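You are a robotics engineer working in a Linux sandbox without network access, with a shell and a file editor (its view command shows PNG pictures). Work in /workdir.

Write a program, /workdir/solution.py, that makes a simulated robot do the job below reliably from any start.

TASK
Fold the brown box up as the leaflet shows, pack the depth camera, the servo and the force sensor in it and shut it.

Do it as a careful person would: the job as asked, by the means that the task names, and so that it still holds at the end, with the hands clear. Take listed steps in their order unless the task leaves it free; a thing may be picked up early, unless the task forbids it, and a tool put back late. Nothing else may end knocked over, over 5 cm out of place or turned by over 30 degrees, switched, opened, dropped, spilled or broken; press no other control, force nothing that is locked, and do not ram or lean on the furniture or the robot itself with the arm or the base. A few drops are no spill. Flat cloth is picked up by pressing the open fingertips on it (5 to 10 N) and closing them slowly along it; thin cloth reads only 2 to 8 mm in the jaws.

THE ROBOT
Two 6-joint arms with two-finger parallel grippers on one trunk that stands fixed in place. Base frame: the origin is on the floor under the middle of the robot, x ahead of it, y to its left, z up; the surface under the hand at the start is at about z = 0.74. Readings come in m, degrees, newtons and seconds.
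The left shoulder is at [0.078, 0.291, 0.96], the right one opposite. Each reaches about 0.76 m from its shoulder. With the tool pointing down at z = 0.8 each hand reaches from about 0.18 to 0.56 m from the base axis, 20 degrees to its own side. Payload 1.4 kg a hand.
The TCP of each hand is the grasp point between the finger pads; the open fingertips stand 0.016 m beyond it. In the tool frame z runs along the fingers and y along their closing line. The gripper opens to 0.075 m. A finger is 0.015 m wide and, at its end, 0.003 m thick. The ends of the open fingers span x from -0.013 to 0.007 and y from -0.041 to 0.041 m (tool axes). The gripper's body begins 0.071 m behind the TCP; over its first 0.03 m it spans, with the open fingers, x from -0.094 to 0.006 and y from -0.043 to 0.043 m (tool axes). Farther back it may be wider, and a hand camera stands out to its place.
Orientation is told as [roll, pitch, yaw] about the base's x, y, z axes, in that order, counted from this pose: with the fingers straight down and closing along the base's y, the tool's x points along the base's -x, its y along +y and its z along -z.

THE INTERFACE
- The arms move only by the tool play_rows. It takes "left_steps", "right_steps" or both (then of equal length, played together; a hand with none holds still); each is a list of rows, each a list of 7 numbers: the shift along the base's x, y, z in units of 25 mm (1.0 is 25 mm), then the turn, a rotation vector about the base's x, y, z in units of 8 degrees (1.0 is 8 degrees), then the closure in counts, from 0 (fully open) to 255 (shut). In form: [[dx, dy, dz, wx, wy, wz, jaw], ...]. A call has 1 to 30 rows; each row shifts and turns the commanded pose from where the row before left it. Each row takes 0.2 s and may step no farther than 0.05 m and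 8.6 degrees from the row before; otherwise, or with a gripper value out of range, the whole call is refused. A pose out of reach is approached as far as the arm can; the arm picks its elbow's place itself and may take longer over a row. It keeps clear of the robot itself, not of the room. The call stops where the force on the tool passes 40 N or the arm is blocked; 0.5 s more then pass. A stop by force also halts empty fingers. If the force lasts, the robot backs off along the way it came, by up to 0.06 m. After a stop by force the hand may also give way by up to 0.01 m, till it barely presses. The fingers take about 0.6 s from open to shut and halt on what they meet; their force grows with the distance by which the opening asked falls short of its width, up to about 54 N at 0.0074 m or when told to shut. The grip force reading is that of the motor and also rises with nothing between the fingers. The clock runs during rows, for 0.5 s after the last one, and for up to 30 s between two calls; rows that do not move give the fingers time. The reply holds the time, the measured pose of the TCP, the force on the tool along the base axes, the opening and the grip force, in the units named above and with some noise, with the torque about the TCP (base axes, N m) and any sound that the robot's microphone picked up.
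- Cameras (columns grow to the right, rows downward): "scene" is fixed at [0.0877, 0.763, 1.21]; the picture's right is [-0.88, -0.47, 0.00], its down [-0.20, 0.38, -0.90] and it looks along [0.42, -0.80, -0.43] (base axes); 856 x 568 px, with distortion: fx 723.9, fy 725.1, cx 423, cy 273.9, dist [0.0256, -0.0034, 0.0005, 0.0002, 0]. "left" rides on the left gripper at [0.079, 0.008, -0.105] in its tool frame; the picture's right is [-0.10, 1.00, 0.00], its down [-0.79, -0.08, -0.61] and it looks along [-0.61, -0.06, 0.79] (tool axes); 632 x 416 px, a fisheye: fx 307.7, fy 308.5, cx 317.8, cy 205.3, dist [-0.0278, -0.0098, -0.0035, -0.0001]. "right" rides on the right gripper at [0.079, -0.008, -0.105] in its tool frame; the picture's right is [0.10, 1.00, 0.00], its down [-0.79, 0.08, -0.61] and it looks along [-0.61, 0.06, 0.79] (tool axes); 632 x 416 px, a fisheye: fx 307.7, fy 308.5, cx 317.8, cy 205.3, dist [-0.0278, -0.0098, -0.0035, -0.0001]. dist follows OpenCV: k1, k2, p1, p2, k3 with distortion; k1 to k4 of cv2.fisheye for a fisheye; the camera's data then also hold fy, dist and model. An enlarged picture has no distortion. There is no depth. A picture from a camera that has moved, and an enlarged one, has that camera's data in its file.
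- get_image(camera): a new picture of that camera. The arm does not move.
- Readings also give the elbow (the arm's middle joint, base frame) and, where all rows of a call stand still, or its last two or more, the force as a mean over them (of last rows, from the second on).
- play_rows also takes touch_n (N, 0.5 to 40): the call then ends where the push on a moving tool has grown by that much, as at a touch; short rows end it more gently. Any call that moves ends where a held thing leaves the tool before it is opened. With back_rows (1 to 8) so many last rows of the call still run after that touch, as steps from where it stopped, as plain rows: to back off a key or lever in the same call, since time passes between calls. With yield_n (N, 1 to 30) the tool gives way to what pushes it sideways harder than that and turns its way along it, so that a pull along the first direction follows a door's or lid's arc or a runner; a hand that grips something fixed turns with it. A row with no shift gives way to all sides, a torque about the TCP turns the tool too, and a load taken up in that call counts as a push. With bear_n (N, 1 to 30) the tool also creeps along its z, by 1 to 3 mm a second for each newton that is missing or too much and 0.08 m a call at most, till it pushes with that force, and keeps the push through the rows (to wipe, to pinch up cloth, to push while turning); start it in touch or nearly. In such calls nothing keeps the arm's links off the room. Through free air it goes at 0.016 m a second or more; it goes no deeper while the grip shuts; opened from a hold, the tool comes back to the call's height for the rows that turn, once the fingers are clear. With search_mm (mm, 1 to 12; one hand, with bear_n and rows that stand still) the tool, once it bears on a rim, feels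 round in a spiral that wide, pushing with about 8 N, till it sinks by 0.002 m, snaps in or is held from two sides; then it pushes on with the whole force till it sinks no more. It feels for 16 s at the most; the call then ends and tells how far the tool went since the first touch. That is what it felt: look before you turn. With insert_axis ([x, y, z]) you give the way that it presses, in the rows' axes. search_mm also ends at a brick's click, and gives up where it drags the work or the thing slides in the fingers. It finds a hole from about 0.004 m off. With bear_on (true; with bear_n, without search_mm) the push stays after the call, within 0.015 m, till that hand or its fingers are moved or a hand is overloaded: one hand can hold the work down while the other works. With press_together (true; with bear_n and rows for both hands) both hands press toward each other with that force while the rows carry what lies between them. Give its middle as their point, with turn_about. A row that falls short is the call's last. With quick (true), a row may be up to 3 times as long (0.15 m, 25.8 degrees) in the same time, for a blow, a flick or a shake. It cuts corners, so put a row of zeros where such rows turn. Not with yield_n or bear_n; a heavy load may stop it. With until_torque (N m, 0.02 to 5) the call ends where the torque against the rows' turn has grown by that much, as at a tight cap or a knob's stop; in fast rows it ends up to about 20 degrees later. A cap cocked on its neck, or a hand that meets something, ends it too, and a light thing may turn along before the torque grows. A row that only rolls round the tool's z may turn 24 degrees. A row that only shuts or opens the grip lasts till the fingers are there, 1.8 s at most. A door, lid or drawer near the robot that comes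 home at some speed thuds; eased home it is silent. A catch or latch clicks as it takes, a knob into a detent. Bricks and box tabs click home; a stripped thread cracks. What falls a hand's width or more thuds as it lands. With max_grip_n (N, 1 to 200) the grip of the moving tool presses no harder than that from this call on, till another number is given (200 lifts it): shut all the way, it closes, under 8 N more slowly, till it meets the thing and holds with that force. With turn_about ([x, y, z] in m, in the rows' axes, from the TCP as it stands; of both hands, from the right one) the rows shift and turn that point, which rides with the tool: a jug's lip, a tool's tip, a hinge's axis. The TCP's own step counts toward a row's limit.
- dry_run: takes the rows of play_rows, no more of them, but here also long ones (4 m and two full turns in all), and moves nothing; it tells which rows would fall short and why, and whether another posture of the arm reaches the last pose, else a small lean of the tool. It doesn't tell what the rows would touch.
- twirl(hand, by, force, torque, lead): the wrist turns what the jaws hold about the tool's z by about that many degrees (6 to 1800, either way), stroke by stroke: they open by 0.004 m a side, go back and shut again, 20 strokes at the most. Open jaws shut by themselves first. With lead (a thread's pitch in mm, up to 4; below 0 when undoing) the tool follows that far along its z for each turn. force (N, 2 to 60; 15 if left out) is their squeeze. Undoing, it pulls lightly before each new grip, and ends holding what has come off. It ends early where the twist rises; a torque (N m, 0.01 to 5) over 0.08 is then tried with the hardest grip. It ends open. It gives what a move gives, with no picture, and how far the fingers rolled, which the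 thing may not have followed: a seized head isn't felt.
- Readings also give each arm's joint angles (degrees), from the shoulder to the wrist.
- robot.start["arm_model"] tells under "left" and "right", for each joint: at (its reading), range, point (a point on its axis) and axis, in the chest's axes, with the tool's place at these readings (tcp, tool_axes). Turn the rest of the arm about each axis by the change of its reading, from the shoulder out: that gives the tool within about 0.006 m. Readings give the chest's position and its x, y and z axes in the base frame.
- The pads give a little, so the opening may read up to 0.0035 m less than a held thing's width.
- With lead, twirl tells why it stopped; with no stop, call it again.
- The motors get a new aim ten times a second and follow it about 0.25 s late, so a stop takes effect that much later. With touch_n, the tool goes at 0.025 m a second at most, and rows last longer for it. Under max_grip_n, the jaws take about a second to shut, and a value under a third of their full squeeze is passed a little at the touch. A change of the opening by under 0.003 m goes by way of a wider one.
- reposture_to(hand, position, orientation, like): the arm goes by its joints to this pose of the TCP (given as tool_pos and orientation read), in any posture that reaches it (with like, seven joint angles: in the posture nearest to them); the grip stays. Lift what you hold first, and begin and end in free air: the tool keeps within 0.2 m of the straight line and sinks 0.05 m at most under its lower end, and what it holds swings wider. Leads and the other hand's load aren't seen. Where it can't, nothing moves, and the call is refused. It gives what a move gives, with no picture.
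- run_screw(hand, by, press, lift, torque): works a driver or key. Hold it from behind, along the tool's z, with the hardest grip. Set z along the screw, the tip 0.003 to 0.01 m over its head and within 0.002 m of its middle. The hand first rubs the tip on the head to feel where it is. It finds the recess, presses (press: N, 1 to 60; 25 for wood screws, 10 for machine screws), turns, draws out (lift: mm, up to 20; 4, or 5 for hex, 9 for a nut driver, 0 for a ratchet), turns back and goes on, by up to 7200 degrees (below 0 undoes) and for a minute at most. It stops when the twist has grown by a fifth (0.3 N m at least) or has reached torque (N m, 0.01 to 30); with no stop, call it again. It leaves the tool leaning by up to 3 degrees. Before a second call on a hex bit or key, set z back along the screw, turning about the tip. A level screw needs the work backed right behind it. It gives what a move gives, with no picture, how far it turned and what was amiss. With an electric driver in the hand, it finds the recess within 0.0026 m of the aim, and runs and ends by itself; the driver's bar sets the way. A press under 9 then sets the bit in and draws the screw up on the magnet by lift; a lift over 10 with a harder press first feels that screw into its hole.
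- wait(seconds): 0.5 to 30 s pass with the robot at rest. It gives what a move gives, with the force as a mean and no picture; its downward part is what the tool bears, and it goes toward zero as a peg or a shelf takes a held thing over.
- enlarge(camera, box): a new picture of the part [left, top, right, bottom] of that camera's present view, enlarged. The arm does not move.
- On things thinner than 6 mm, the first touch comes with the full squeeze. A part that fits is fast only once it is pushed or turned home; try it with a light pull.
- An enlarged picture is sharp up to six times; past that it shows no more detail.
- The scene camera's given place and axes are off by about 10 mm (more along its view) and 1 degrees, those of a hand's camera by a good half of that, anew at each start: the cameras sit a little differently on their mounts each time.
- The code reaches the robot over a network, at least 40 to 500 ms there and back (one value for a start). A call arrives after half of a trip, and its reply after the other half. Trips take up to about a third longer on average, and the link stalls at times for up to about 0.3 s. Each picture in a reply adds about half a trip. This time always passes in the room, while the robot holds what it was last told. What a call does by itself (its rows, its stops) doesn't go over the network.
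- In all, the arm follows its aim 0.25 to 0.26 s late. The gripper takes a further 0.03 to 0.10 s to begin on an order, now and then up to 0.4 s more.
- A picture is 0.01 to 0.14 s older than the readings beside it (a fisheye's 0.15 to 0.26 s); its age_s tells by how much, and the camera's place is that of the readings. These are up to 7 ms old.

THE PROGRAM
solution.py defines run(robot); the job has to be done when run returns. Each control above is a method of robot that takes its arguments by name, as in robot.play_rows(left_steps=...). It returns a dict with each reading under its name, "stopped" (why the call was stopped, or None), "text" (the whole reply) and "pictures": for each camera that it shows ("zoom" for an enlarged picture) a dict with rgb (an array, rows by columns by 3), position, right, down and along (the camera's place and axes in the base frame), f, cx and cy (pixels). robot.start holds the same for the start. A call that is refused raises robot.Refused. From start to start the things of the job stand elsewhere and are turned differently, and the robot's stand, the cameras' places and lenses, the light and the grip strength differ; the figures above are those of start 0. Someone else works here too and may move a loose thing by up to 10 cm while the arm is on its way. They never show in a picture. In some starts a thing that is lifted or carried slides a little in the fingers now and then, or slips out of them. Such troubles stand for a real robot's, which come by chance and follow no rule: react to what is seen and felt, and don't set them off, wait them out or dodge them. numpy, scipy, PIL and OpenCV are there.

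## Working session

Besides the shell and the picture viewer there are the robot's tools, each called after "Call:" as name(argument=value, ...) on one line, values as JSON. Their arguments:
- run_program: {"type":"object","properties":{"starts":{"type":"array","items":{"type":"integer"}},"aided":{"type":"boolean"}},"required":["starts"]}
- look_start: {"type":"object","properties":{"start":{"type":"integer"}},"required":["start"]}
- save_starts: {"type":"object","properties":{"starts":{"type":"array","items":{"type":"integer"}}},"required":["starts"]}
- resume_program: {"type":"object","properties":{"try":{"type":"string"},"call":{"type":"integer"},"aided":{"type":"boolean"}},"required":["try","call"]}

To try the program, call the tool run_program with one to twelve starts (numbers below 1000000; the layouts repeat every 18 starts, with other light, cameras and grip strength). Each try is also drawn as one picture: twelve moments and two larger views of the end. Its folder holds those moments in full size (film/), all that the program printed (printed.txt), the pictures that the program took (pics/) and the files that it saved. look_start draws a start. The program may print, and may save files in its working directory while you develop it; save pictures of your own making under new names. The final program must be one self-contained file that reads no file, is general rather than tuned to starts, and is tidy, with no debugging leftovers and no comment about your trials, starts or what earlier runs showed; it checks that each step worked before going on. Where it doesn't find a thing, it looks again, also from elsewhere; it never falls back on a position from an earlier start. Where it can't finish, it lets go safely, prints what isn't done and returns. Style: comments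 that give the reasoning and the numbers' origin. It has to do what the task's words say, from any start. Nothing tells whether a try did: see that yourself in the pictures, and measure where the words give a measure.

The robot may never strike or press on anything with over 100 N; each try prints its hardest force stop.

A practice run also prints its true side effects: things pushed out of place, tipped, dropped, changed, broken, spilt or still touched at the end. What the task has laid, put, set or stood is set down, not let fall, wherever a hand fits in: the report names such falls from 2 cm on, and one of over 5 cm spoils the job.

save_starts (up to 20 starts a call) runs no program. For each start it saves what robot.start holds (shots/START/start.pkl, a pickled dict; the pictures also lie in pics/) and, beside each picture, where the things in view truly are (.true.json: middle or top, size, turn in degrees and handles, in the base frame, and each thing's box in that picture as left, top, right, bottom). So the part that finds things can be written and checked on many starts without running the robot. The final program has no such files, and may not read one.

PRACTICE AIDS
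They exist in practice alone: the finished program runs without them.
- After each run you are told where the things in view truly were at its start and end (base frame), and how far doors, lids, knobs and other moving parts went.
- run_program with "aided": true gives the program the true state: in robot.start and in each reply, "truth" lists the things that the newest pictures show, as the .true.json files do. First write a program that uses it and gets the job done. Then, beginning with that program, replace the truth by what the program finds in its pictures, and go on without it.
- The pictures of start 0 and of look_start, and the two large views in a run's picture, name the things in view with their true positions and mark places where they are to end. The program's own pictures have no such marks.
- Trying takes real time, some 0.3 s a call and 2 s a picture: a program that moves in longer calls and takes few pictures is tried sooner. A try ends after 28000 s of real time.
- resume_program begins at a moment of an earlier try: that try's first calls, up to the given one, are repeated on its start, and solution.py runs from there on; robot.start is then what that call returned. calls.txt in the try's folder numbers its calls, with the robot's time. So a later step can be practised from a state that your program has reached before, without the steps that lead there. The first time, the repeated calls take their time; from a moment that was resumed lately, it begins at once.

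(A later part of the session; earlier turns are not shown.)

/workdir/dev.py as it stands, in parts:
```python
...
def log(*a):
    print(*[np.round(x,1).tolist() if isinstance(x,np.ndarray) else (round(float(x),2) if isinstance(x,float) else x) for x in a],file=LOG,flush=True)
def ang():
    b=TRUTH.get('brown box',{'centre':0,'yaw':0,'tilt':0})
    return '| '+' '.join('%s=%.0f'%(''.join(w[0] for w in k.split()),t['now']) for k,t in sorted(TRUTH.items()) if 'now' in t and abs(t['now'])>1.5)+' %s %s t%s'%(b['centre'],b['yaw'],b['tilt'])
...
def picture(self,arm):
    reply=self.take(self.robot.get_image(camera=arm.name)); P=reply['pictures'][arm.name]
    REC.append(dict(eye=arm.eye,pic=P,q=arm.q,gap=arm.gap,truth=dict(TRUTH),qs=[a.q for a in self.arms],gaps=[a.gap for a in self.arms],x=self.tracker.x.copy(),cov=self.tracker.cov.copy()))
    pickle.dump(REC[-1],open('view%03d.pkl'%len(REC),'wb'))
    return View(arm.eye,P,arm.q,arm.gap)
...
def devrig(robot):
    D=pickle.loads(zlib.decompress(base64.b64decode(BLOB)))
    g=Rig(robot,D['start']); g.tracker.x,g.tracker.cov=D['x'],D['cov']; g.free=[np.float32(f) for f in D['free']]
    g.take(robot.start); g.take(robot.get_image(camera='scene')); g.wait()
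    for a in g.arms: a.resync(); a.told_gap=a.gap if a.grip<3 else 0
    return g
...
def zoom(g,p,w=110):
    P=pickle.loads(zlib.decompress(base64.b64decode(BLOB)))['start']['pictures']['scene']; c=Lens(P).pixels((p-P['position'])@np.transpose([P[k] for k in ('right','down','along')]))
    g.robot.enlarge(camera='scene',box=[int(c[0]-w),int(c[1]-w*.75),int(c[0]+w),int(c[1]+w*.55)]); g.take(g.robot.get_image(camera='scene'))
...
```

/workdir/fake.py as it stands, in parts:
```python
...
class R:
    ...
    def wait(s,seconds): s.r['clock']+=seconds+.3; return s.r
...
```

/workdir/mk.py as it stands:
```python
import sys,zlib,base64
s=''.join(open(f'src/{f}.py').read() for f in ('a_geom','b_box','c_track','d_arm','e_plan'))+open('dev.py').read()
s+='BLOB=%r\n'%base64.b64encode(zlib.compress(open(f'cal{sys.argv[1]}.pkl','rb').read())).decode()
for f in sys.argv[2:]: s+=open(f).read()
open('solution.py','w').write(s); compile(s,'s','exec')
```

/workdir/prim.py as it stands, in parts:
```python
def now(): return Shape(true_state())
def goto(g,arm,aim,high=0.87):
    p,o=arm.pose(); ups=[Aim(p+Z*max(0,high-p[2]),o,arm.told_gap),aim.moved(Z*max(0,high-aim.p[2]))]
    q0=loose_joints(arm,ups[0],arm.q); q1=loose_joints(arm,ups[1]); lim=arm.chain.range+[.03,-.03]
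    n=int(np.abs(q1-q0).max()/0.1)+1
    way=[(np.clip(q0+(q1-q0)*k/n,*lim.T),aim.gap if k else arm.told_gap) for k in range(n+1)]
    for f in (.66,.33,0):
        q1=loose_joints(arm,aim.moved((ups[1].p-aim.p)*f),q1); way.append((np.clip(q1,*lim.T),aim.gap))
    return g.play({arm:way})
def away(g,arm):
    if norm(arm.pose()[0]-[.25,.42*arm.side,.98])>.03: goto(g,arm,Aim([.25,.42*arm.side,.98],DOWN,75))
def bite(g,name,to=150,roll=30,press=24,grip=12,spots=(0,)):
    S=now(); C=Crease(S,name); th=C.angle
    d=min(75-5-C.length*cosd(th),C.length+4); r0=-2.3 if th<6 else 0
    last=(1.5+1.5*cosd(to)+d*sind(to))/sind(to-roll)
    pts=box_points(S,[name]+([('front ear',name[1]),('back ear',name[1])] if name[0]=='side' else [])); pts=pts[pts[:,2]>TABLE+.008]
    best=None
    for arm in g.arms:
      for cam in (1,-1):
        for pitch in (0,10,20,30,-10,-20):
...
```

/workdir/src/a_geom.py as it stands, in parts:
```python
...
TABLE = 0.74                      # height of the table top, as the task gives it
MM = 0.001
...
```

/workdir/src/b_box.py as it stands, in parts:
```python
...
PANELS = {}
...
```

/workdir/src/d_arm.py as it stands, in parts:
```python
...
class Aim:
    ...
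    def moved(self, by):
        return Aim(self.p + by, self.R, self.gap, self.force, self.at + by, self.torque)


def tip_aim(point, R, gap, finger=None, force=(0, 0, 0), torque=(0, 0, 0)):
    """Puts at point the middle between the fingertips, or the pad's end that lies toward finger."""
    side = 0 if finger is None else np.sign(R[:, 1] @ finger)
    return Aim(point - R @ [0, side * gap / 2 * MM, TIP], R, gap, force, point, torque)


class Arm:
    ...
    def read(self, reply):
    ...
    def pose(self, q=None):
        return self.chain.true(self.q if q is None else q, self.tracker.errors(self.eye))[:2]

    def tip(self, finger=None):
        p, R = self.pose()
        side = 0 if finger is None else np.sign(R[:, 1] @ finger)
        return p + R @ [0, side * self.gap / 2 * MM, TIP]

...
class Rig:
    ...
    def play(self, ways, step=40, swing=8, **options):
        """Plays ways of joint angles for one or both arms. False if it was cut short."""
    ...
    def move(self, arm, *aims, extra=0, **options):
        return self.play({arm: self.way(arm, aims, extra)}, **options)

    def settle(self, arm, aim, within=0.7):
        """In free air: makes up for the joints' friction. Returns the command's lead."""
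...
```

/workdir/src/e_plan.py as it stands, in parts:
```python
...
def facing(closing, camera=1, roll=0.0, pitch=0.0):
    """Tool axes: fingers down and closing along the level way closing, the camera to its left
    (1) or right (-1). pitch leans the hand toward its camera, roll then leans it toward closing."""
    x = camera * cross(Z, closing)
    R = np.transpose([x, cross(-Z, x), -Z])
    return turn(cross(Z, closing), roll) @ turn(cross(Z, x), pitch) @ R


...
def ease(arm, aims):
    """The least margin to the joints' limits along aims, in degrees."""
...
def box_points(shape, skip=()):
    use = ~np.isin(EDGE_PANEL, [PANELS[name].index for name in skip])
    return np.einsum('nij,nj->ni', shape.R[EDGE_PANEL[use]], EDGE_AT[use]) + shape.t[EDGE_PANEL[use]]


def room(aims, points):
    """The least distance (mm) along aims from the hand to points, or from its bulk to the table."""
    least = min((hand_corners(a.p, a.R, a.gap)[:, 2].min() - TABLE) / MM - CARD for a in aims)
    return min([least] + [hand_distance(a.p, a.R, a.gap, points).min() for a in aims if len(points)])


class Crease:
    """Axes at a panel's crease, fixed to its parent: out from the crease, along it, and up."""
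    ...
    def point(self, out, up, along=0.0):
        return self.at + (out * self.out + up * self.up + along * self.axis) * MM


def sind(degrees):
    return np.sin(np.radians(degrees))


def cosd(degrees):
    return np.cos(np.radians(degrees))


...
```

```bash
cd /workdir; cat runs/020*/log.txt | cut -c1-150
```

```text
BITE ('side', 1) 0.0 25.0 14.86 12.0 12.44 right -1 0 0
press [-21.6, -5.1, -1.9] r -1.0 f [-2.0, 1.0, 20.0] g 74.7 0.0 |  [0.382, -0.057, 0.741] -156.0 t0
shut [-18.9, -5.5, -1.9] r -2.0 f [0.0, 3.0, 19.0] g 69.4 10.2 |  [0.379, -0.059, 0.741] -155.0 t0
10.0 [-19.3, -5.5, -2.6] r 10.0 f [3.0, 2.0, 25.0] g 68.3 12.7 | rs=18 [0.379, -0.059, 0.741] -155.0 t0
20.0 [-21.3, -4.8, -1.7] r 20.0 f [1.0, 3.0, 27.0] g 65.8 10.1 | rs=34 [0.379, -0.059, 0.741] -155.0 t0
30 [-19.1, -4.9, -0.6] r 29.0 f [-2.0, 2.0, 21.0] g 52.0 0.1 | rs=20 [0.381, -0.058, 0.741] -155.0 t0
held [-17.2, -6.1, -0.3] r 27.0 f [1.0, 2.0, 18.0] g 29.1 0.0 | rs=20 [0.38, -0.06, 0.741] -155.0 t0
off [-17.9, -5.7, 58.1] r 0.0 f [-0.0, -0.0, -3.0] g 75.0 0.0 | rs=20 [0.38, -0.06, 0.741] -155.0 t0
BITE ('side', 1) 19.7 27.63 16.4 12.0 12.35 right -1 0 0
press [-23.2, -3.5, -2.3] r 1.0 f [1.0, 1.0, 22.0] g 74.9 0.1 | rs=20 [0.38, -0.06, 0.741] -155.0 t0
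shut [-22.2, -3.7, -2.3] r 0.0 f [0.0, 1.0, 20.0] g 68.5 13.1 | rs=20 [0.38, -0.06, 0.741] -155.0 t0
10.0 [-23.1, -3.7, -2.7] r 10.0 f [1.0, 2.0, 26.0] g 66.0 10.8 | rs=36 [0.38, -0.06, 0.741] -155.0 t0
20.0 [-24.0, -3.3, -1.9] r 20.0 f [-1.0, 2.0, 26.0] g 62.3 9.5 | rs=49 [0.38, -0.06, 0.741] -155.0 t0
30 [-21.2, -3.3, -1.0] r 30.0 f [-1.0, 2.0, 24.0] g 52.4 6.0 | rs=59 [0.383, -0.059, 0.741] -155.0 t0
34.4 [-12.7, -5.7, -0.6] r 33.0 f [8.0, 3.0, 23.0] g 40.6 14.8 | rs=49 [0.39, -0.058, 0.741] -155.0 t0
16.4 [-12.4, -5.9, -1.0] r 33.0 f [-1.0, 3.0, 26.0] g 40.6 14.7 | rs=49 [0.39, -0.058, 0.741] -155.0 t0
held [-12.4, -5.8, -1.1] r 33.0 f [-1.0, 3.0, 26.0] g 40.6 14.7 | rs=49 [0.39, -0.058, 0.741] -155.0 t0
off [-12.1, -4.1, 56.3] r 0.0 f [-0.0, -0.0, -3.0] g 75.1 0.1 | rs=24 [0.39, -0.058, 0.741] -155.0 t0
BITE ('side', 1) 23.7 28.8 17.08 10.21 10.21 right -1 0 0
press [-22.6, -2.0, -2.8] r 1.0 f [2.0, -1.0, 25.0] g 74.7 0.1 | rs=24 [0.39, -0.058, 0.741] -155.0 t0
shut [-21.4, -1.8, -2.9] r 1.0 f [-0.0, -0.0, 22.0] g 67.4 10.6 | rs=24 [0.39, -0.058, 0.741] -155.0 t0
10.0 [-22.9, -3.1, -3.2] r 9.0 f [-0.0, 2.0, 28.0] g 64.9 7.6 | rs=39 [0.39, -0.058, 0.741] -155.0 t0
20.0 [-23.8, -3.0, -2.1] r 19.0 f [-2.0, 3.0, 26.0] g 59.3 8.9 | rs=56 [0.39, -0.058, 0.741] -155.0 t0
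30 [-22.5, -2.0, -1.1] r 28.0 f [-4.0, -0.0, 22.0] g 36.1 0.0 | rs=95 [0.389, -0.058, 0.741] -155.0 t0
26.59 [-22.8, -1.8, -1.4] r 30.0 f [2.0, -1.0, 24.0] g 26.2 0.1 | rs=108 [0.389, -0.058, 0.741] -155.0 t0
17.08 [-22.9, -1.9, -1.6] r 30.0 f [4.0, 1.0, 26.0] g 18.8 0.1 | rs=118 [0.389, -0.058, 0.741] -155.0 t0
held [-22.3, -1.3, -1.2] r 30.0 f [-3.0, 1.0, 25.0] g 17.0 0.3 | rs=122 [0.389, -0.058, 0.741] -155.0 t0
off [-23.0, 0.4, 57.5] r 0.0 f [-0.0, -1.0, -3.0] g 74.9 0.0 | rs=71 [0.389, -0.058, 0.741] -155.0 t0
BITE ('side', 1) 70.7 49.0 28.9 10.0 31.76 left -1 10 0
press [-48.0, 1.5, -2.4] r 0.0 f [-1.0, -3.0, 20.0] g 75.2 0.0 | rs=71 [0.389, -0.058, 0.741] -155.0 t0
10.0 [-49.3, 3.6, -3.6] r 10.0 f [-2.0, -2.0, 21.0] g 61.9 0.3 | rs=84 [0.389, -0.058, 0.741] -155.0 t0
20.0 [-50.1, 4.3, -4.0] r 19.0 f [-0.0, -3.0, 24.0] g 51.0 0.1 | rs=104 [0.389, -0.058, 0.741] -155.0 t0
30 [-51.7, 3.7, -4.7] r 29.0 f [1.0, -1.0, 27.0] g 49.7 0.1 | rs=112 [0.389, -0.058, 0.741] -155.0 t0
39.3 [-52.1, 2.9, -3.8] r 29.0 f [2.0, -0.0, 24.0] g 39.3 0.1 | rs=127 [0.389, -0.058, 0.741] -155.0 t0
28.9 [-49.8, 2.6, -3.1] r 30.0 f [2.0, -0.0, 24.0] g 30.4 5.6 | rbe=-9 rfe=-9 rs=140 [0.389, -0.058, 0.741] -155.0 t0
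held [-49.6, 2.5, -3.1] r 30.0 f [3.0, -0.0, 24.0] g 29.9 4.1 | rbe=-14 rfe=-14 rs=141 [0.389, -0.058, 0.741] -155.0 t0
off [-47.3, 5.3, 52.4] r 0.0 f [0.0, -1.0, -3.0] g 74.5 0.2 | rs=83 [0.389, -0.058, 0.741] -155.0 t0
BITE ('side', 1) 83.2 49.0 28.9 10.0 31.76 left -1 10 0
press [-46.1, 3.3, -1.8] r 1.0 f [-1.0, -1.0, 19.0] g 74.7 0.8 | rs=83 [0.389, -0.058, 0.741] -155.0 t0
10.0 [-46.5, 5.1, -3.3] r 10.0 f [-0.0, -1.0, 24.0] g 61.8 0.1 | rs=83 [0.388, -0.058, 0.741] -155.0 t0
20.0 [-48.1, 5.2, -3.2] r 19.0 f [1.0, -1.0, 23.0] g 51.8 0.0 | rs=101 [0.388, -0.058, 0.741] -155.0 t0
30 [-49.2, 4.3, -2.9] r 29.0 f [2.0, 1.0, 26.0] g 48.0 0.1 | rs=111 [0.388, -0.058, 0.741] -155.0 t0
38.45 [-49.9, 4.5, -3.3] r 30.0 f [5.0, -0.0, 27.0] g 41.5 0.1 | rs=120 [0.388, -0.059, 0.741] -155.0 t0
28.9 [-48.1, 4.4, -3.1] r 30.0 f [2.0, -0.0, 24.0] g 31.9 4.9 | rbe=-2 rfe=-2 rs=136 [0.388, -0.058, 0.741] -155.0 t0
held [-46.5, 4.3, -2.9] r 31.0 f [2.0, -1.0, 24.0] g 28.9 2.1 | rbe=-10 rfe=-10 rs=139 [0.388, -0.058, 0.741] -155.0 t0
off [-44.7, 3.8, 55.4] r 0.0 f [0.0, 1.0, -2.0] g 74.9 0.1 | rs=83 [0.388, -0.058, 0.741] -155.0 t0
BITE ('side', -1) 0.2 25.0 14.86 10.0 19.49 left 1 10 0
press [-23.1, -0.6, -1.9] r -2.0 f [-2.0, -4.0, 15.0] g 74.9 0.0 | rs=83 [0.388, -0.058, 0.741] -155.0 t0
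shut [-20.1, -0.9, -2.2] r -2.0 f [-2.0, -3.0, 14.0] g 67.3 7.2 | rs=83 [0.389, -0.057, 0.741] -155.0 t0
10.0 [-22.7, -1.9, -3.0] r 9.0 f [0.0, -0.0, 23.0] g 64.8 14.6 | ls=17 rs=83 [0.389, -0.057, 0.741] -155.0 t0
20.0 [-23.8, -3.1, -4.3] r 19.0 f [2.0, 0.0, 23.0] g 62.3 9.5 | ls=32 rs=83 [0.389, -0.057, 0.741] -155.0 t0
30 [-23.2, -4.0, -4.9] r 29.0 f [2.0, 1.0, 25.0] g 58.3 8.0 | ls=47 rs=83 [0.389, -0.057, 0.741] -155.0 t0
held [-9.1, -2.4, -2.3] r 29.0 f [3.0, -1.0, 19.0] g 29.8 0.0 | ls=19 rs=83 [0.383, -0.061, 0.741] -154.0 t0
off [-9.0, -2.4, 61.2] r 1.0 f [-4.0, -8.0, 0.0] g 75.0 0.1 | ls=18 rs=83 [0.383, -0.061, 0.742] -154.0 t0
BITE ('side', -1) 18.1 27.23 16.16 12.0 15.8 right 1 0 0
press [-25.8, 4.2, -2.3] r 0.0 f [-4.0, 0.0, 18.0] g 75.0 0.3 | ls=18 rs=83 [0.382, -0.061, 0.741] -154.0 t0
shut [-21.6, 5.0, -2.8] r -0.0 f [-1.0, 0.0, 18.0] g 64.0 7.9 | ls=19 rs=83 [0.382, -0.062, 0.741] -154.0 t0
10.0 [-23.4, 7.7, -3.8] r 9.0 f [-1.0, -1.0, 24.0] g 61.7 12.1 | ls=34 rs=83 [0.382, -0.062, 0.741] -154.0 t0
20.0 [-24.9, 8.0, -5.1] r 19.0 f [-3.0, -1.0, 26.0] g 57.3 8.2 | ls=49 rs=83 [0.382, -0.062, 0.741] -154.0 t0
30 [-20.2, 9.4, -5.2] r 30.0 f [0.0, -1.0, 19.0] g 46.3 5.3 | ls=54 rs=83 [0.378, -0.066, 0.741] -154.0 t0
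31.23 [-18.0, 11.8, -7.1] r 31.0 f [-1.0, -2.0, 23.0] g 40.7 15.2 | ls=48 rs=82 [0.374, -0.069, 0.741] -154.0 t0
16.16 [-19.8, 12.3, -10.5] r 32.0 f [2.0, -4.0, 23.0] g 40.6 14.5 | ls=49 rs=82 [0.374, -0.069, 0.741] -154.0 t0
held [-19.7, 12.2, -10.2] r 32.0 f [2.0, -3.0, 23.0] g 40.6 14.2 | ls=49 rs=82 [0.374, -0.069, 0.741] -154.0 t0
off [-19.0, 11.2, 45.4] r -0.0 f [1.0, 0.0, -3.0] g 74.5 0.2 | ls=21 rs=82 [0.375, -0.069, 0.741] -154.0 t0
BITE ('side', -1) 20.8 27.93 16.58 12.0 19.55 right 1 0 0
press [-29.2, 3.2, -2.9] r -0.0 f [-4.0, -1.0, 20.0] g 74.9 0.3 | ls=21 rs=82 [0.374, -0.069, 0.741] -154.0 t0
shut [-28.7, 3.1, -2.7] r -0.0 f [1.0, -0.0, 20.0] g 71.1 12.0 | ls=21 rs=82 [0.375, -0.069, 0.741] -154.0 t0
10.0 [-29.0, 4.0, -3.2] r 9.0 f [-4.0, -1.0, 24.0] g 67.1 8.9 | ls=38 rs=82 [0.375, -0.069, 0.741] -154.0 t0
20.0 [-26.9, 5.3, -3.8] r 19.0 f [-3.0, -1.0, 24.0] g 57.6 6.5 | ls=54 rs=82 [0.374, -0.07, 0.741] -154.0 t0
30 [-17.5, 9.4, -3.6] r 30.0 f [2.0, -1.0, 12.0] g 40.1 7.0 | ls=51 rs=82 [0.365, -0.077, 0.741] -155.0 t0
28.34 [-19.3, 10.3, -7.5] r 31.0 f [-1.0, -3.0, 22.0] g 40.0 15.6 | ls=52 rs=82 [0.365, -0.077, 0.741] -155.0 t0
16.58 [-21.3, 10.9, -10.3] r 32.0 f [1.0, -4.0, 24.0] g 40.0 14.3 | ls=53 rs=82 [0.365, -0.077, 0.741] -155.0 t0
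held [-21.1, 10.7, -10.4] r 32.0 f [-1.0, -3.0, 26.0] g 39.6 14.2 | ls=53 rs=82 [0.366, -0.077, 0.741] -155.0 t0
off [-18.8, 10.6, 45.2] r -0.0 f [2.0, 0.0, -2.0] g 75.0 0.1 | ls=21 rs=82 [0.367, -0.077, 0.741] -155.0 t0
BITE ('side', -1) 21.2 28.05 16.64 12.0 22.74 right 1 0 0
press [-31.0, 3.1, -2.7] r -0.0 f [3.0, -1.0, 22.0] g 75.0 0.1 | ls=21 rs=82 [0.367, -0.077, 0.741] -155.0 t0
shut [-30.5, 2.8, -2.9] r -0.0 f [0.0, -0.0, 21.0] g 72.7 12.2 | ls=22 rs=82 [0.367, -0.077, 0.741] -155.0 t0
10.0 [-30.9, 3.9, -3.0] r 9.0 f [-1.0, 1.0, 25.0] g 69.1 11.9 | ls=38 rs=82 [0.367, -0.077, 0.741] -155.0 t0
20.0 [-31.6, 4.0, -3.4] r 19.0 f [-3.0, -0.0, 26.0] g 63.8 8.0 | ls=53 rs=82 [0.367, -0.077, 0.741] -155.0 t0
30 [-27.7, 5.2, -4.4] r 29.0 f [-1.0, -1.0, 20.0] g 50.7 4.8 | ls=63 rs=82 [0.363, -0.081, 0.741] -155.0 t0
33.67 [-21.4, 10.0, -5.0] r 32.0 f [1.0, 0.0, 19.0] g 39.5 15.0 | ls=52 rs=82 [0.355, -0.087, 0.741] -155.0 t0
16.64 [-23.1, 11.2, -8.7] r 32.0 f [2.0, -3.0, 22.0] g 39.5 14.5 | ls=52 rs=82 [0.355, -0.087, 0.741] -155.0 t0
held [-23.3, 11.2, -9.0] r 32.0 f [2.0, -4.0, 22.0] g 39.5 15.5 | ls=52 rs=82 [0.355, -0.087, 0.741] -155.0 t0
off [-23.8, 11.4, 47.4] r -0.0 f [1.0, -0.0, -2.0] g 75.0 0.0 | ls=24 rs=82 [0.356, -0.087, 0.741] -155.0 t0
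BITE ('side', -1) 23.9 28.86 17.12 12.0 23.52 right 1 0 0
press [-30.1, 2.5, -2.1] r -0.0 f [3.0, -1.0, 21.0] g 75.0 0.0 | ls=24 rs=82 [0.355, -0.087, 0.741] -155.0 t0
shut [-29.8, 3.3, -2.2] r -0.0 f [1.0, -1.0, 20.0] g 71.0 8.9 | ls=24 rs=82 [0.355, -0.087, 0.741] -155.0 t0
10.0 [-30.2, 4.4, -2.6] r 9.0 f [-2.0, -2.0, 24.0] g 66.8 10.3 | ls=42 rs=82 [0.355, -0.087, 0.741] -155.0 t0
20.0 [-31.4, 4.8, -3.0] r 19.0 f [-1.0, -0.0, 23.0] g 60.5 4.3 | ls=59 rs=82 [0.355, -0.087, 0.741] -155.0 t0
30 [-23.1, 11.5, -2.6] r 30.0 f [4.0, -2.0, 11.0] g 38.3 4.8 | ls=58 rs=82 [0.342, -0.099, 0.741] -155.0 t0
27.71 [-24.7, 12.4, -5.7] r 31.0 f [1.0, -4.0, 23.0] g 37.3 15.3 | ls=60 rs=82 [0.342, -0.099, 0.741] -155.0 t0
17.12 [-26.7, 12.7, -9.2] r 31.0 f [-0.0, -5.0, 25.0] g 37.3 15.0 | ls=61 rs=82 [0.342, -0.099, 0.741] -155.0 t0
held [-26.7, 12.6, -9.2] r 32.0 f [0.0, -4.0, 25.0] g 37.2 15.1 | ls=62 rs=82 [0.342, -0.099, 0.741] -155.0 t0
off [-26.9, 12.1, 49.9] r 0.0 f [-2.0, 0.0, -2.0] g 75.0 0.0 | ls=32 rs=82 [0.342, -0.099, 0.741] -155.0 t0
```

```bash
cd /workdir
python3 - <<'EOF'
s=open('prim.py').read()
a=s.index('def bite')
s=s[:a]+'''def bite(g,name,to=150,press=24,spots=(0,)):
    S=now(); C=Crease(S,name); th=C.angle; L=C.length; roll=30
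    span=lambda th:min(75-4-L*cosd(th),L+4)
    d=span(th); r0=-2.3 if th<6 else 0
    pts=box_points(S,[name]+([('front ear',name[1]),('back ear',name[1])] if name[0]=='side' else [])); pts=pts[pts[:,2]>TABLE+.008]
    best=None
    for arm in g.arms:
      for cam in (1,-1):
        for pitch in (0,10,20,30,-10,-20):
          for al in spots:
            A=[tip_aim(C.point(-d,z,al),facing(C.out,cam,-r,pitch),gp,-C.out,-f*Z) for z,r,gp,f in ((50,r0,75,0),(1.5,r0,75,press),(1.5,roll,60,press))]
            e=ease(arm,A); sc=min(e,12)-abs(pitch)*.2-abs(al)*.03+min(room(A,pts)-8,0)*2+3*(arm.pose()[0][2]<.9)
            if best is None or sc>best[0]: best=(sc,e,arm,cam,pitch,al)
    sc,e,arm,cam,pitch,al=best; log('BITE',name,th,d,sc,e,arm.name,cam,pitch,al,g.clock)
    away(g,g.arms[1-arm.eye])
    O=lambda r:facing(C.out,cam,-r,pitch); lift=1.5+6*sind(abs(pitch))
    def st(t):
        B=np.array([C.out,C.axis,Z]); N=now(); log(t,(B@(arm.tip(-C.out)-Crease(N,name).at)/MM).round(),'r',np.degrees(np.arcsin(arm.pose()[1][2,1]*np.sign(arm.pose()[1][:,1]@C.out))).round(),'f',(B@arm.force).round()[::2],'g',arm.gap,arm.grip,'A',N.angle[PANELS[name].line[:-1]].round())
    a=tip_aim(C.point(-d,lift+5,al),O(r0),75,-C.out); h=L*sind(th)
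    goto(g,arm,a.moved(Z*h*MM)); lead=g.settle(arm,a.moved(Z*h*MM),1.2)
    g.move(arm,a.moved(-Z*7*MM),extra=lead,step=15)
    def hold(r,t,f=press,gap=None):
        a=tip_aim(arm.tip(-C.out),O(r),arm.gap if gap is None else gap,-C.out,-f*Z-C.out*1.5,torque=C.axis*t); a.gap=arm.told_gap if gap is None else gap; return a
    def release(up):
        at=arm.tip(-C.out); at[2]=a.at[2]-.006
        B=[hold(roll,0,15,max(arm.gap+4,55))]+[tip_aim(at,O(r),75,-C.out,-f*Z) for r,f in ((roll/2,8),(0,0))]
        g.move(arm,*B,B[-1].moved(Z*up),swing=8,step=12)
    g.move(arm,hold(r0,-.15 if r0 else 0)); st('press')
    if th<50:
        for k in range(4):
            g.play({arm:[(arm.told_q,20)]},max_grip_n=12 if r0 else GRIP); st('shut')
            for r in ((12,24) if r0 else (15,30)):
                g.move(arm,hold(r,.1),swing=4); st(r)
            g.wait(2.5); st('held')
            if arm.gap<25 and not r0: break
            r0=0
            g.move(arm,hold(15,0,gap=75),hold(0,0,gap=75)); st('back')
    else:
        last=(1.5+1.5*cosd(to)+d*sind(to))/sind(to-roll)
        g.move(arm,hold(15,0,gap=d+8),hold(30,0,gap=d),swing=5,max_grip_n=18); st(30)
        g.move(arm,hold(roll,-.1,gap=last),step=3); st(last)
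        g.wait(6); st('held')
    release(.06); g.wait(); g.picture(arm); log(ang())
def fold(g,name,rest=90,**k):
    for i in range(3):
        if now().angle[PANELS[name].index]>rest-10: break
        bite(g,name,to=rest/.68+20,**k)
'''
open('prim.py','w').write(s)
EOF
cat > e10.py <<'EOF'
def run(robot):
    global GRIP
    g=devrig(robot); GRIP=7
    fold(g,('side',1)); GRIP=8; fold(g,('side',-1),spots=(0,-30,30))
    zoom(g,now().t[0],130)
EOF
python3 mk.py 6 prim.py e10.py; python3 fake.py 6 | tail -5
```

```text
ok 164.40000000000003
```

Call:
run_program(starts=[6], aided=true)

```text
start 6: the program ran to its end; ended at 229 s after 103 calls; force stops 0; side effects: none; picture: runs/021_start6/film.png
truly, at the start (base frame, m): brown box middle [0.382, -0.057, 0.741], turned -156.0 degrees; depth camera middle [0.273, -0.378, 0.75], turned -25.0 degrees; brown box inside top [0.382, -0.059, 0.743], turned -156.0 degrees; servo middle [0.338, 0.31, 0.75], turned -15.0 degrees; force sensor middle [0.208, 0.145, 0.749], turned -21.0 degrees; brown box right back ear middle [0.316, -0.188, 0.741], turned to 0.0 degrees (shut 90.0, open 0.0); brown box right lid wing middle [0.362, -0.265, 0.741], turned to 0.0 degrees (shut 90.0, open 0.0); brown box back wall middle [0.42, -0.141, 0.741], turned to -0.0 degrees (shut 90.0, open 0.0); brown box right side middle [0.278, -0.105, 0.741], turned to 0.0 degrees (shut 90.0, open 0.0); brown box lid middle [0.455, -0.22, 0.741], turned to -0.0 degrees (shut 90.0, open 0.0); brown box inner wall middle [0.323, 0.073, 0.741], turned to 0.0 degrees (shut 90.0, open 0.0); brown box lid flap middle [0.489, -0.295, 0.741], turned to 0.0 degrees (shut 90.0, open 0.0); brown box wall top middle [0.333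, 0.05, 0.741], turned to -0.0 degrees (shut 90.0, open 0.0); brown box front wall middle [0.344, 0.026, 0.741], turned to -0.0 degrees (shut 90.0, open 0.0); brown box right front ear middle [0.239, -0.019, 0.741], turned to -0.0 degrees (shut 90.0, open 0.0); brown box left back ear middle [0.523, -0.094, 0.741], turned to 0.0 degrees (shut 90.0, open 0.0)
truly, at the end (base frame, m): brown box middle [0.379, -0.066, 0.741], turned -155.0 degrees; depth camera middle [0.273, -0.378, 0.75], turned -25.0 degrees; brown box inside top [0.38, -0.067, 0.743], turned -155.0 degrees; servo middle [0.338, 0.31, 0.75], turned -15.0 degrees; force sensor middle [0.208, 0.145, 0.749], turned -21.0 degrees; brown box left side middle [0.465, -0.027, 0.764], turned to 84.8 degrees (shut 90.0, open 0.0); brown box left back ear middle [0.506, -0.107, 0.763], turned to -8.9 degrees (shut 90.0, open 0.0); brown box left front ear middle [0.429, 0.061, 0.764], turned to -8.9 degrees (shut 90.0, open 0.0); brown box back wall middle [0.418, -0.149, 0.741], turned to 0.0 degrees (shut 90.0, open 0.0); brown box front wall middle [0.341, 0.018, 0.742], turned to 0.0 degrees (shut 90.0, open 0.0); brown box wall top middle [0.33, 0.041, 0.742], turned to -0.0 degrees (shut 90.0, open 0.0); brown box right side middle [0.293, -0.105, 0.764], turned to 81.9 degrees (shut 90.0, open 0.0); brown box inner wall middle [0.32, 0.064, 0.742], turned to -0.0 degrees (shut 90.0, open 0.0); brown box right back ear middle [0.332, -0.188, 0.764], turned to 0.4 degrees (shut 90.0, open 0.0); brown box left lid wing middle [0.549, -0.187, 0.742], turned to 0.0 degrees (shut 90.0, open 0.0); brown box right front ear middle [0.254, -0.019, 0.764], turned to 0.3 degrees (shut 90.0, open 0.0)
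truly, parts that move: brown box right back ear turns from 90 (shut) to 0 (open) degrees: 0 at the start, -11.4 to 0.4 on the way, 0.4 at the end; brown box right lid wing turns from 90 (shut) to 0 (open) degrees: 0 at the start, 0 to 0.1 on the way, 0.1 at the end; brown box back wall turns from 90 (shut) to 0 (open) degrees: -0 at the start, -0 to 0.3 on the way, 0 at the end; brown box right side turns from 90 (shut) to 0 (open) degrees: 0 at the start, 0 to 139.9 on the way, 81.9 at the end; brown box lid turns from 90 (shut) to 0 (open) degrees: -0 at the start, -0.2 to -0 on the way, -0.1 at the end; brown box inner wall turns from 90 (shut) to 0 (open) degrees: 0 at the start, 0 to 0 on the way, -0 at the end; brown box lid flap turns from 90 (shut) to 0 (open) degrees: 0 at the start, 0 to 0 on the way, 0 at the end; brown box wall top turns from 90 (shut) to 0 (open) degrees: -0 at the start, -0 to -0 on the way, -0 at the end
```

```bash
cd /workdir; cat runs/021*/log.txt | sed 's/\.0\b//g; s/, /,/g' | cut -c1-150
```

```text
BITE ('side',1) 0 26 12 12.25 right -1 0 0 1.6
press [-24,-3,-1] r -2 f [4,20] g 75 0 A [0]
shut [-22,-3,-1] r -2 f [0,20] g 68.6 12.2 A [0]
12 [-25,-3,-1] r 11 f [3,25] g 67.2 14.2 A [21]
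24 [-26,-3,-1] r 22 f [-2,22] g 45.7 0.2 A [13]
held [-25,-3,-0] r 20 f [-2,19] g 19.8 0 A [13]
back [-22,-3,-1] r 1 f [2,21] g 74.2 0 A [13]
shut [-17,-4,-1] r 0 f [1,22] g 62.3 5.2 A [14]
15 [-16,-2,-1] r 15 f [3,24] g 56.9 9.7 A [32]
30 [-15,-1,-1] r 30 f [5,21] g 50.8 6.5 A [51]
held [-15,-1,-1] r 30 f [5,21] g 50.8 6.2 A [51]
back [-9,-2,-1] r 2 f [2,20] g 74.6 0.1 A [25]
shut [-5,-3,-1] r -1 f [-0,17] g 46.2 6.1 A [27]
15 [-6,-3,-1] r 15 f [2,22] g 42.4 8.9 A [45]
30 [-3,-2,-0] r 30 f [4,22] g 37.1 7.3 A [61]
held [-3,-2,-0] r 30 f [3,23] g 37.1 7.3 A [61]
back [2,-2,-1] r 2 f [2,24] g 74.6 0.1 A [28]
shut [4,-5,-1] r -2 f [-0,18] g 37.4 5.6 A [28]
15 [-0,-4,-1] r 14 f [2,29] g 37.3 4.7 A [45]
30 [-3,-3,-1] r 29 f [2,27] g 37.2 3.2 A [61]
held [-3,-3,-1] r 29 f [2,27] g 37.2 3.6 A [62]
back [3,-3,-3] r 2 f [4,26] g 74.7 0.2 A [30]
| rs=30 [0.37,-0.067,0.741] -155 t0
BITE ('side',1) 30.2 32.11 15 13.79 right -1 0 0 77.9
press [-24,-1,-1] r 0 f [3,23] g 74.8 0.2 A [30]
shut [-21,-3,-1] r -2 f [-0,18] g 46.2 4.3 A [56]
15 [-24,-3,-1] r 13 f [1,25] g 28.4 0 A [94]
30 [-26,-2,-2] r 29 f [2,27] g 22.2 0 A [116]
held [-26,-2,-1] r 29 f [1,25] g 19.6 0.1 A [121]
| rs=67 [0.367,-0.069,0.742] -155 t0
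BITE ('side',1) 67.1 49 14.26 11.26 right -1 0 0 104.1
press [-42,-1,-1] r 1 f [3,22] g 74.3 0.1 A [67]
30 [-47,-2,-2] r 29 f [1,27] g 50.2 0.1 A [104]
27.12 [-46,-2,-1] r 30 f [6,24] g 28.3 5.1 A [139]
held [-46,-2,-1] r 30 f [4,24] g 27.9 3.5 A [140]
| rs=82 [0.364,-0.071,0.741] -154 t0
BITE ('side',-1) 0.1 26 15 17.08 right 1 0 0 128.6
press [-27,1,-3] r -2 f [-6,20] g 74.3 0 A [0]
shut [-26,2,-3] r -2 f [-4,21] g 71.2 9.7 A [0]
12 [-30,2,-5] r 11 f [1,25] g 69.7 9.8 A [22]
24 [-32,1,-4] r 22 f [-3,25] g 49.6 0.1 A [9]
held [-28,2,-3] r 20 f [-4,23] g 20.2 0.1 A [9]
back [-26,3,-4] r 1 f [2,25] g 75.1 0.1 A [9]
shut [-27,3,-4] r 0 f [2,23] g 70.9 9.8 A [10]
15 [-30,2,-5] r 14 f [-1,23] g 67.1 10.2 A [32]
30 [-30,3,-5] r 30 f [-3,24] g 59.7 5.8 A [54]
held [-29,3,-5] r 30 f [-2,23] g 59.4 5.7 A [54]
back [-23,3,-5] r 2 f [3,27] g 74.8 0 A [27]
shut [-22,3,-5] r 0 f [-1,27] g 61.1 8.5 A [27]
15 [-25,2,-5] r 14 f [0,25] g 56.2 4.4 A [49]
30 [-26,2,-5] r 29 f [-1,24] g 48.5 5.3 A [72]
held [-25,3,-5] r 29 f [-1,24] g 48.2 5.7 A [72]
back [-20,3,-6] r 1 f [2,27] g 74.4 0.2 A [39]
shut [-18,2,-4] r -4 f [-2,27] g 25.8 5.2 A [76]
15 [-25,1,-6] r 13 f [-2,26] g 21 0.1 A [99]
30 [-29,1,-9] r 29 f [-1,24] g 20.1 0.1 A [114]
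held [-28,1,-9] r 30 f [0,24] g 20.1 0 A [115]
| ls=64 rs=82 [0.375,-0.067,0.741] -155 t0
BITE ('side',-1) 63.7 49 15 22.19 right 1 0 0 201.8
press [-53,2,-2] r -0 f [3,22] g 74.5 0.1 A [64]
30 [-62,4,-8] r 28 f [-1,24] g 49.5 0.1 A [116]
27.12 [-56,5,-6] r 32 f [4,18] g 28.9 5.3 A [143]
held [-56,5,-6] r 32 f [4,20] g 28.5 3.2 A [144]
| lbe=-9 lfe=-9 ls=85 rs=82 [0.379,-0.066,0.741] -155 t0
```

```bash
cd /workdir && ls && wc -l src/*.py dev.py prim.py mk.py fake.py
```

```text
cal11.pkl
cal2.pkl
cal6.pkl
calfit.py
calfit2.py
cam.py
dev.py
e1.py
e10.py
e2.py
e3.py
e4.py
e5.py
e6.py
e7.py
e8.py
e9.py
fake.py
flatfit.py
kin.py
lay.py
lib0.py
lib1.py
log.txt
mk.py
mont.py
pics
prim.py
runs
shots
solution.py
src
start0
t1.py
t2.py
t3.py
t4.py
v
  156 src/a_geom.py
  131 src/b_box.py
  157 src/c_track.py
  142 src/d_arm.py
   94 src/e_plan.py
   47 dev.py
   58 prim.py
    5 mk.py
   23 fake.py
  813 total
```

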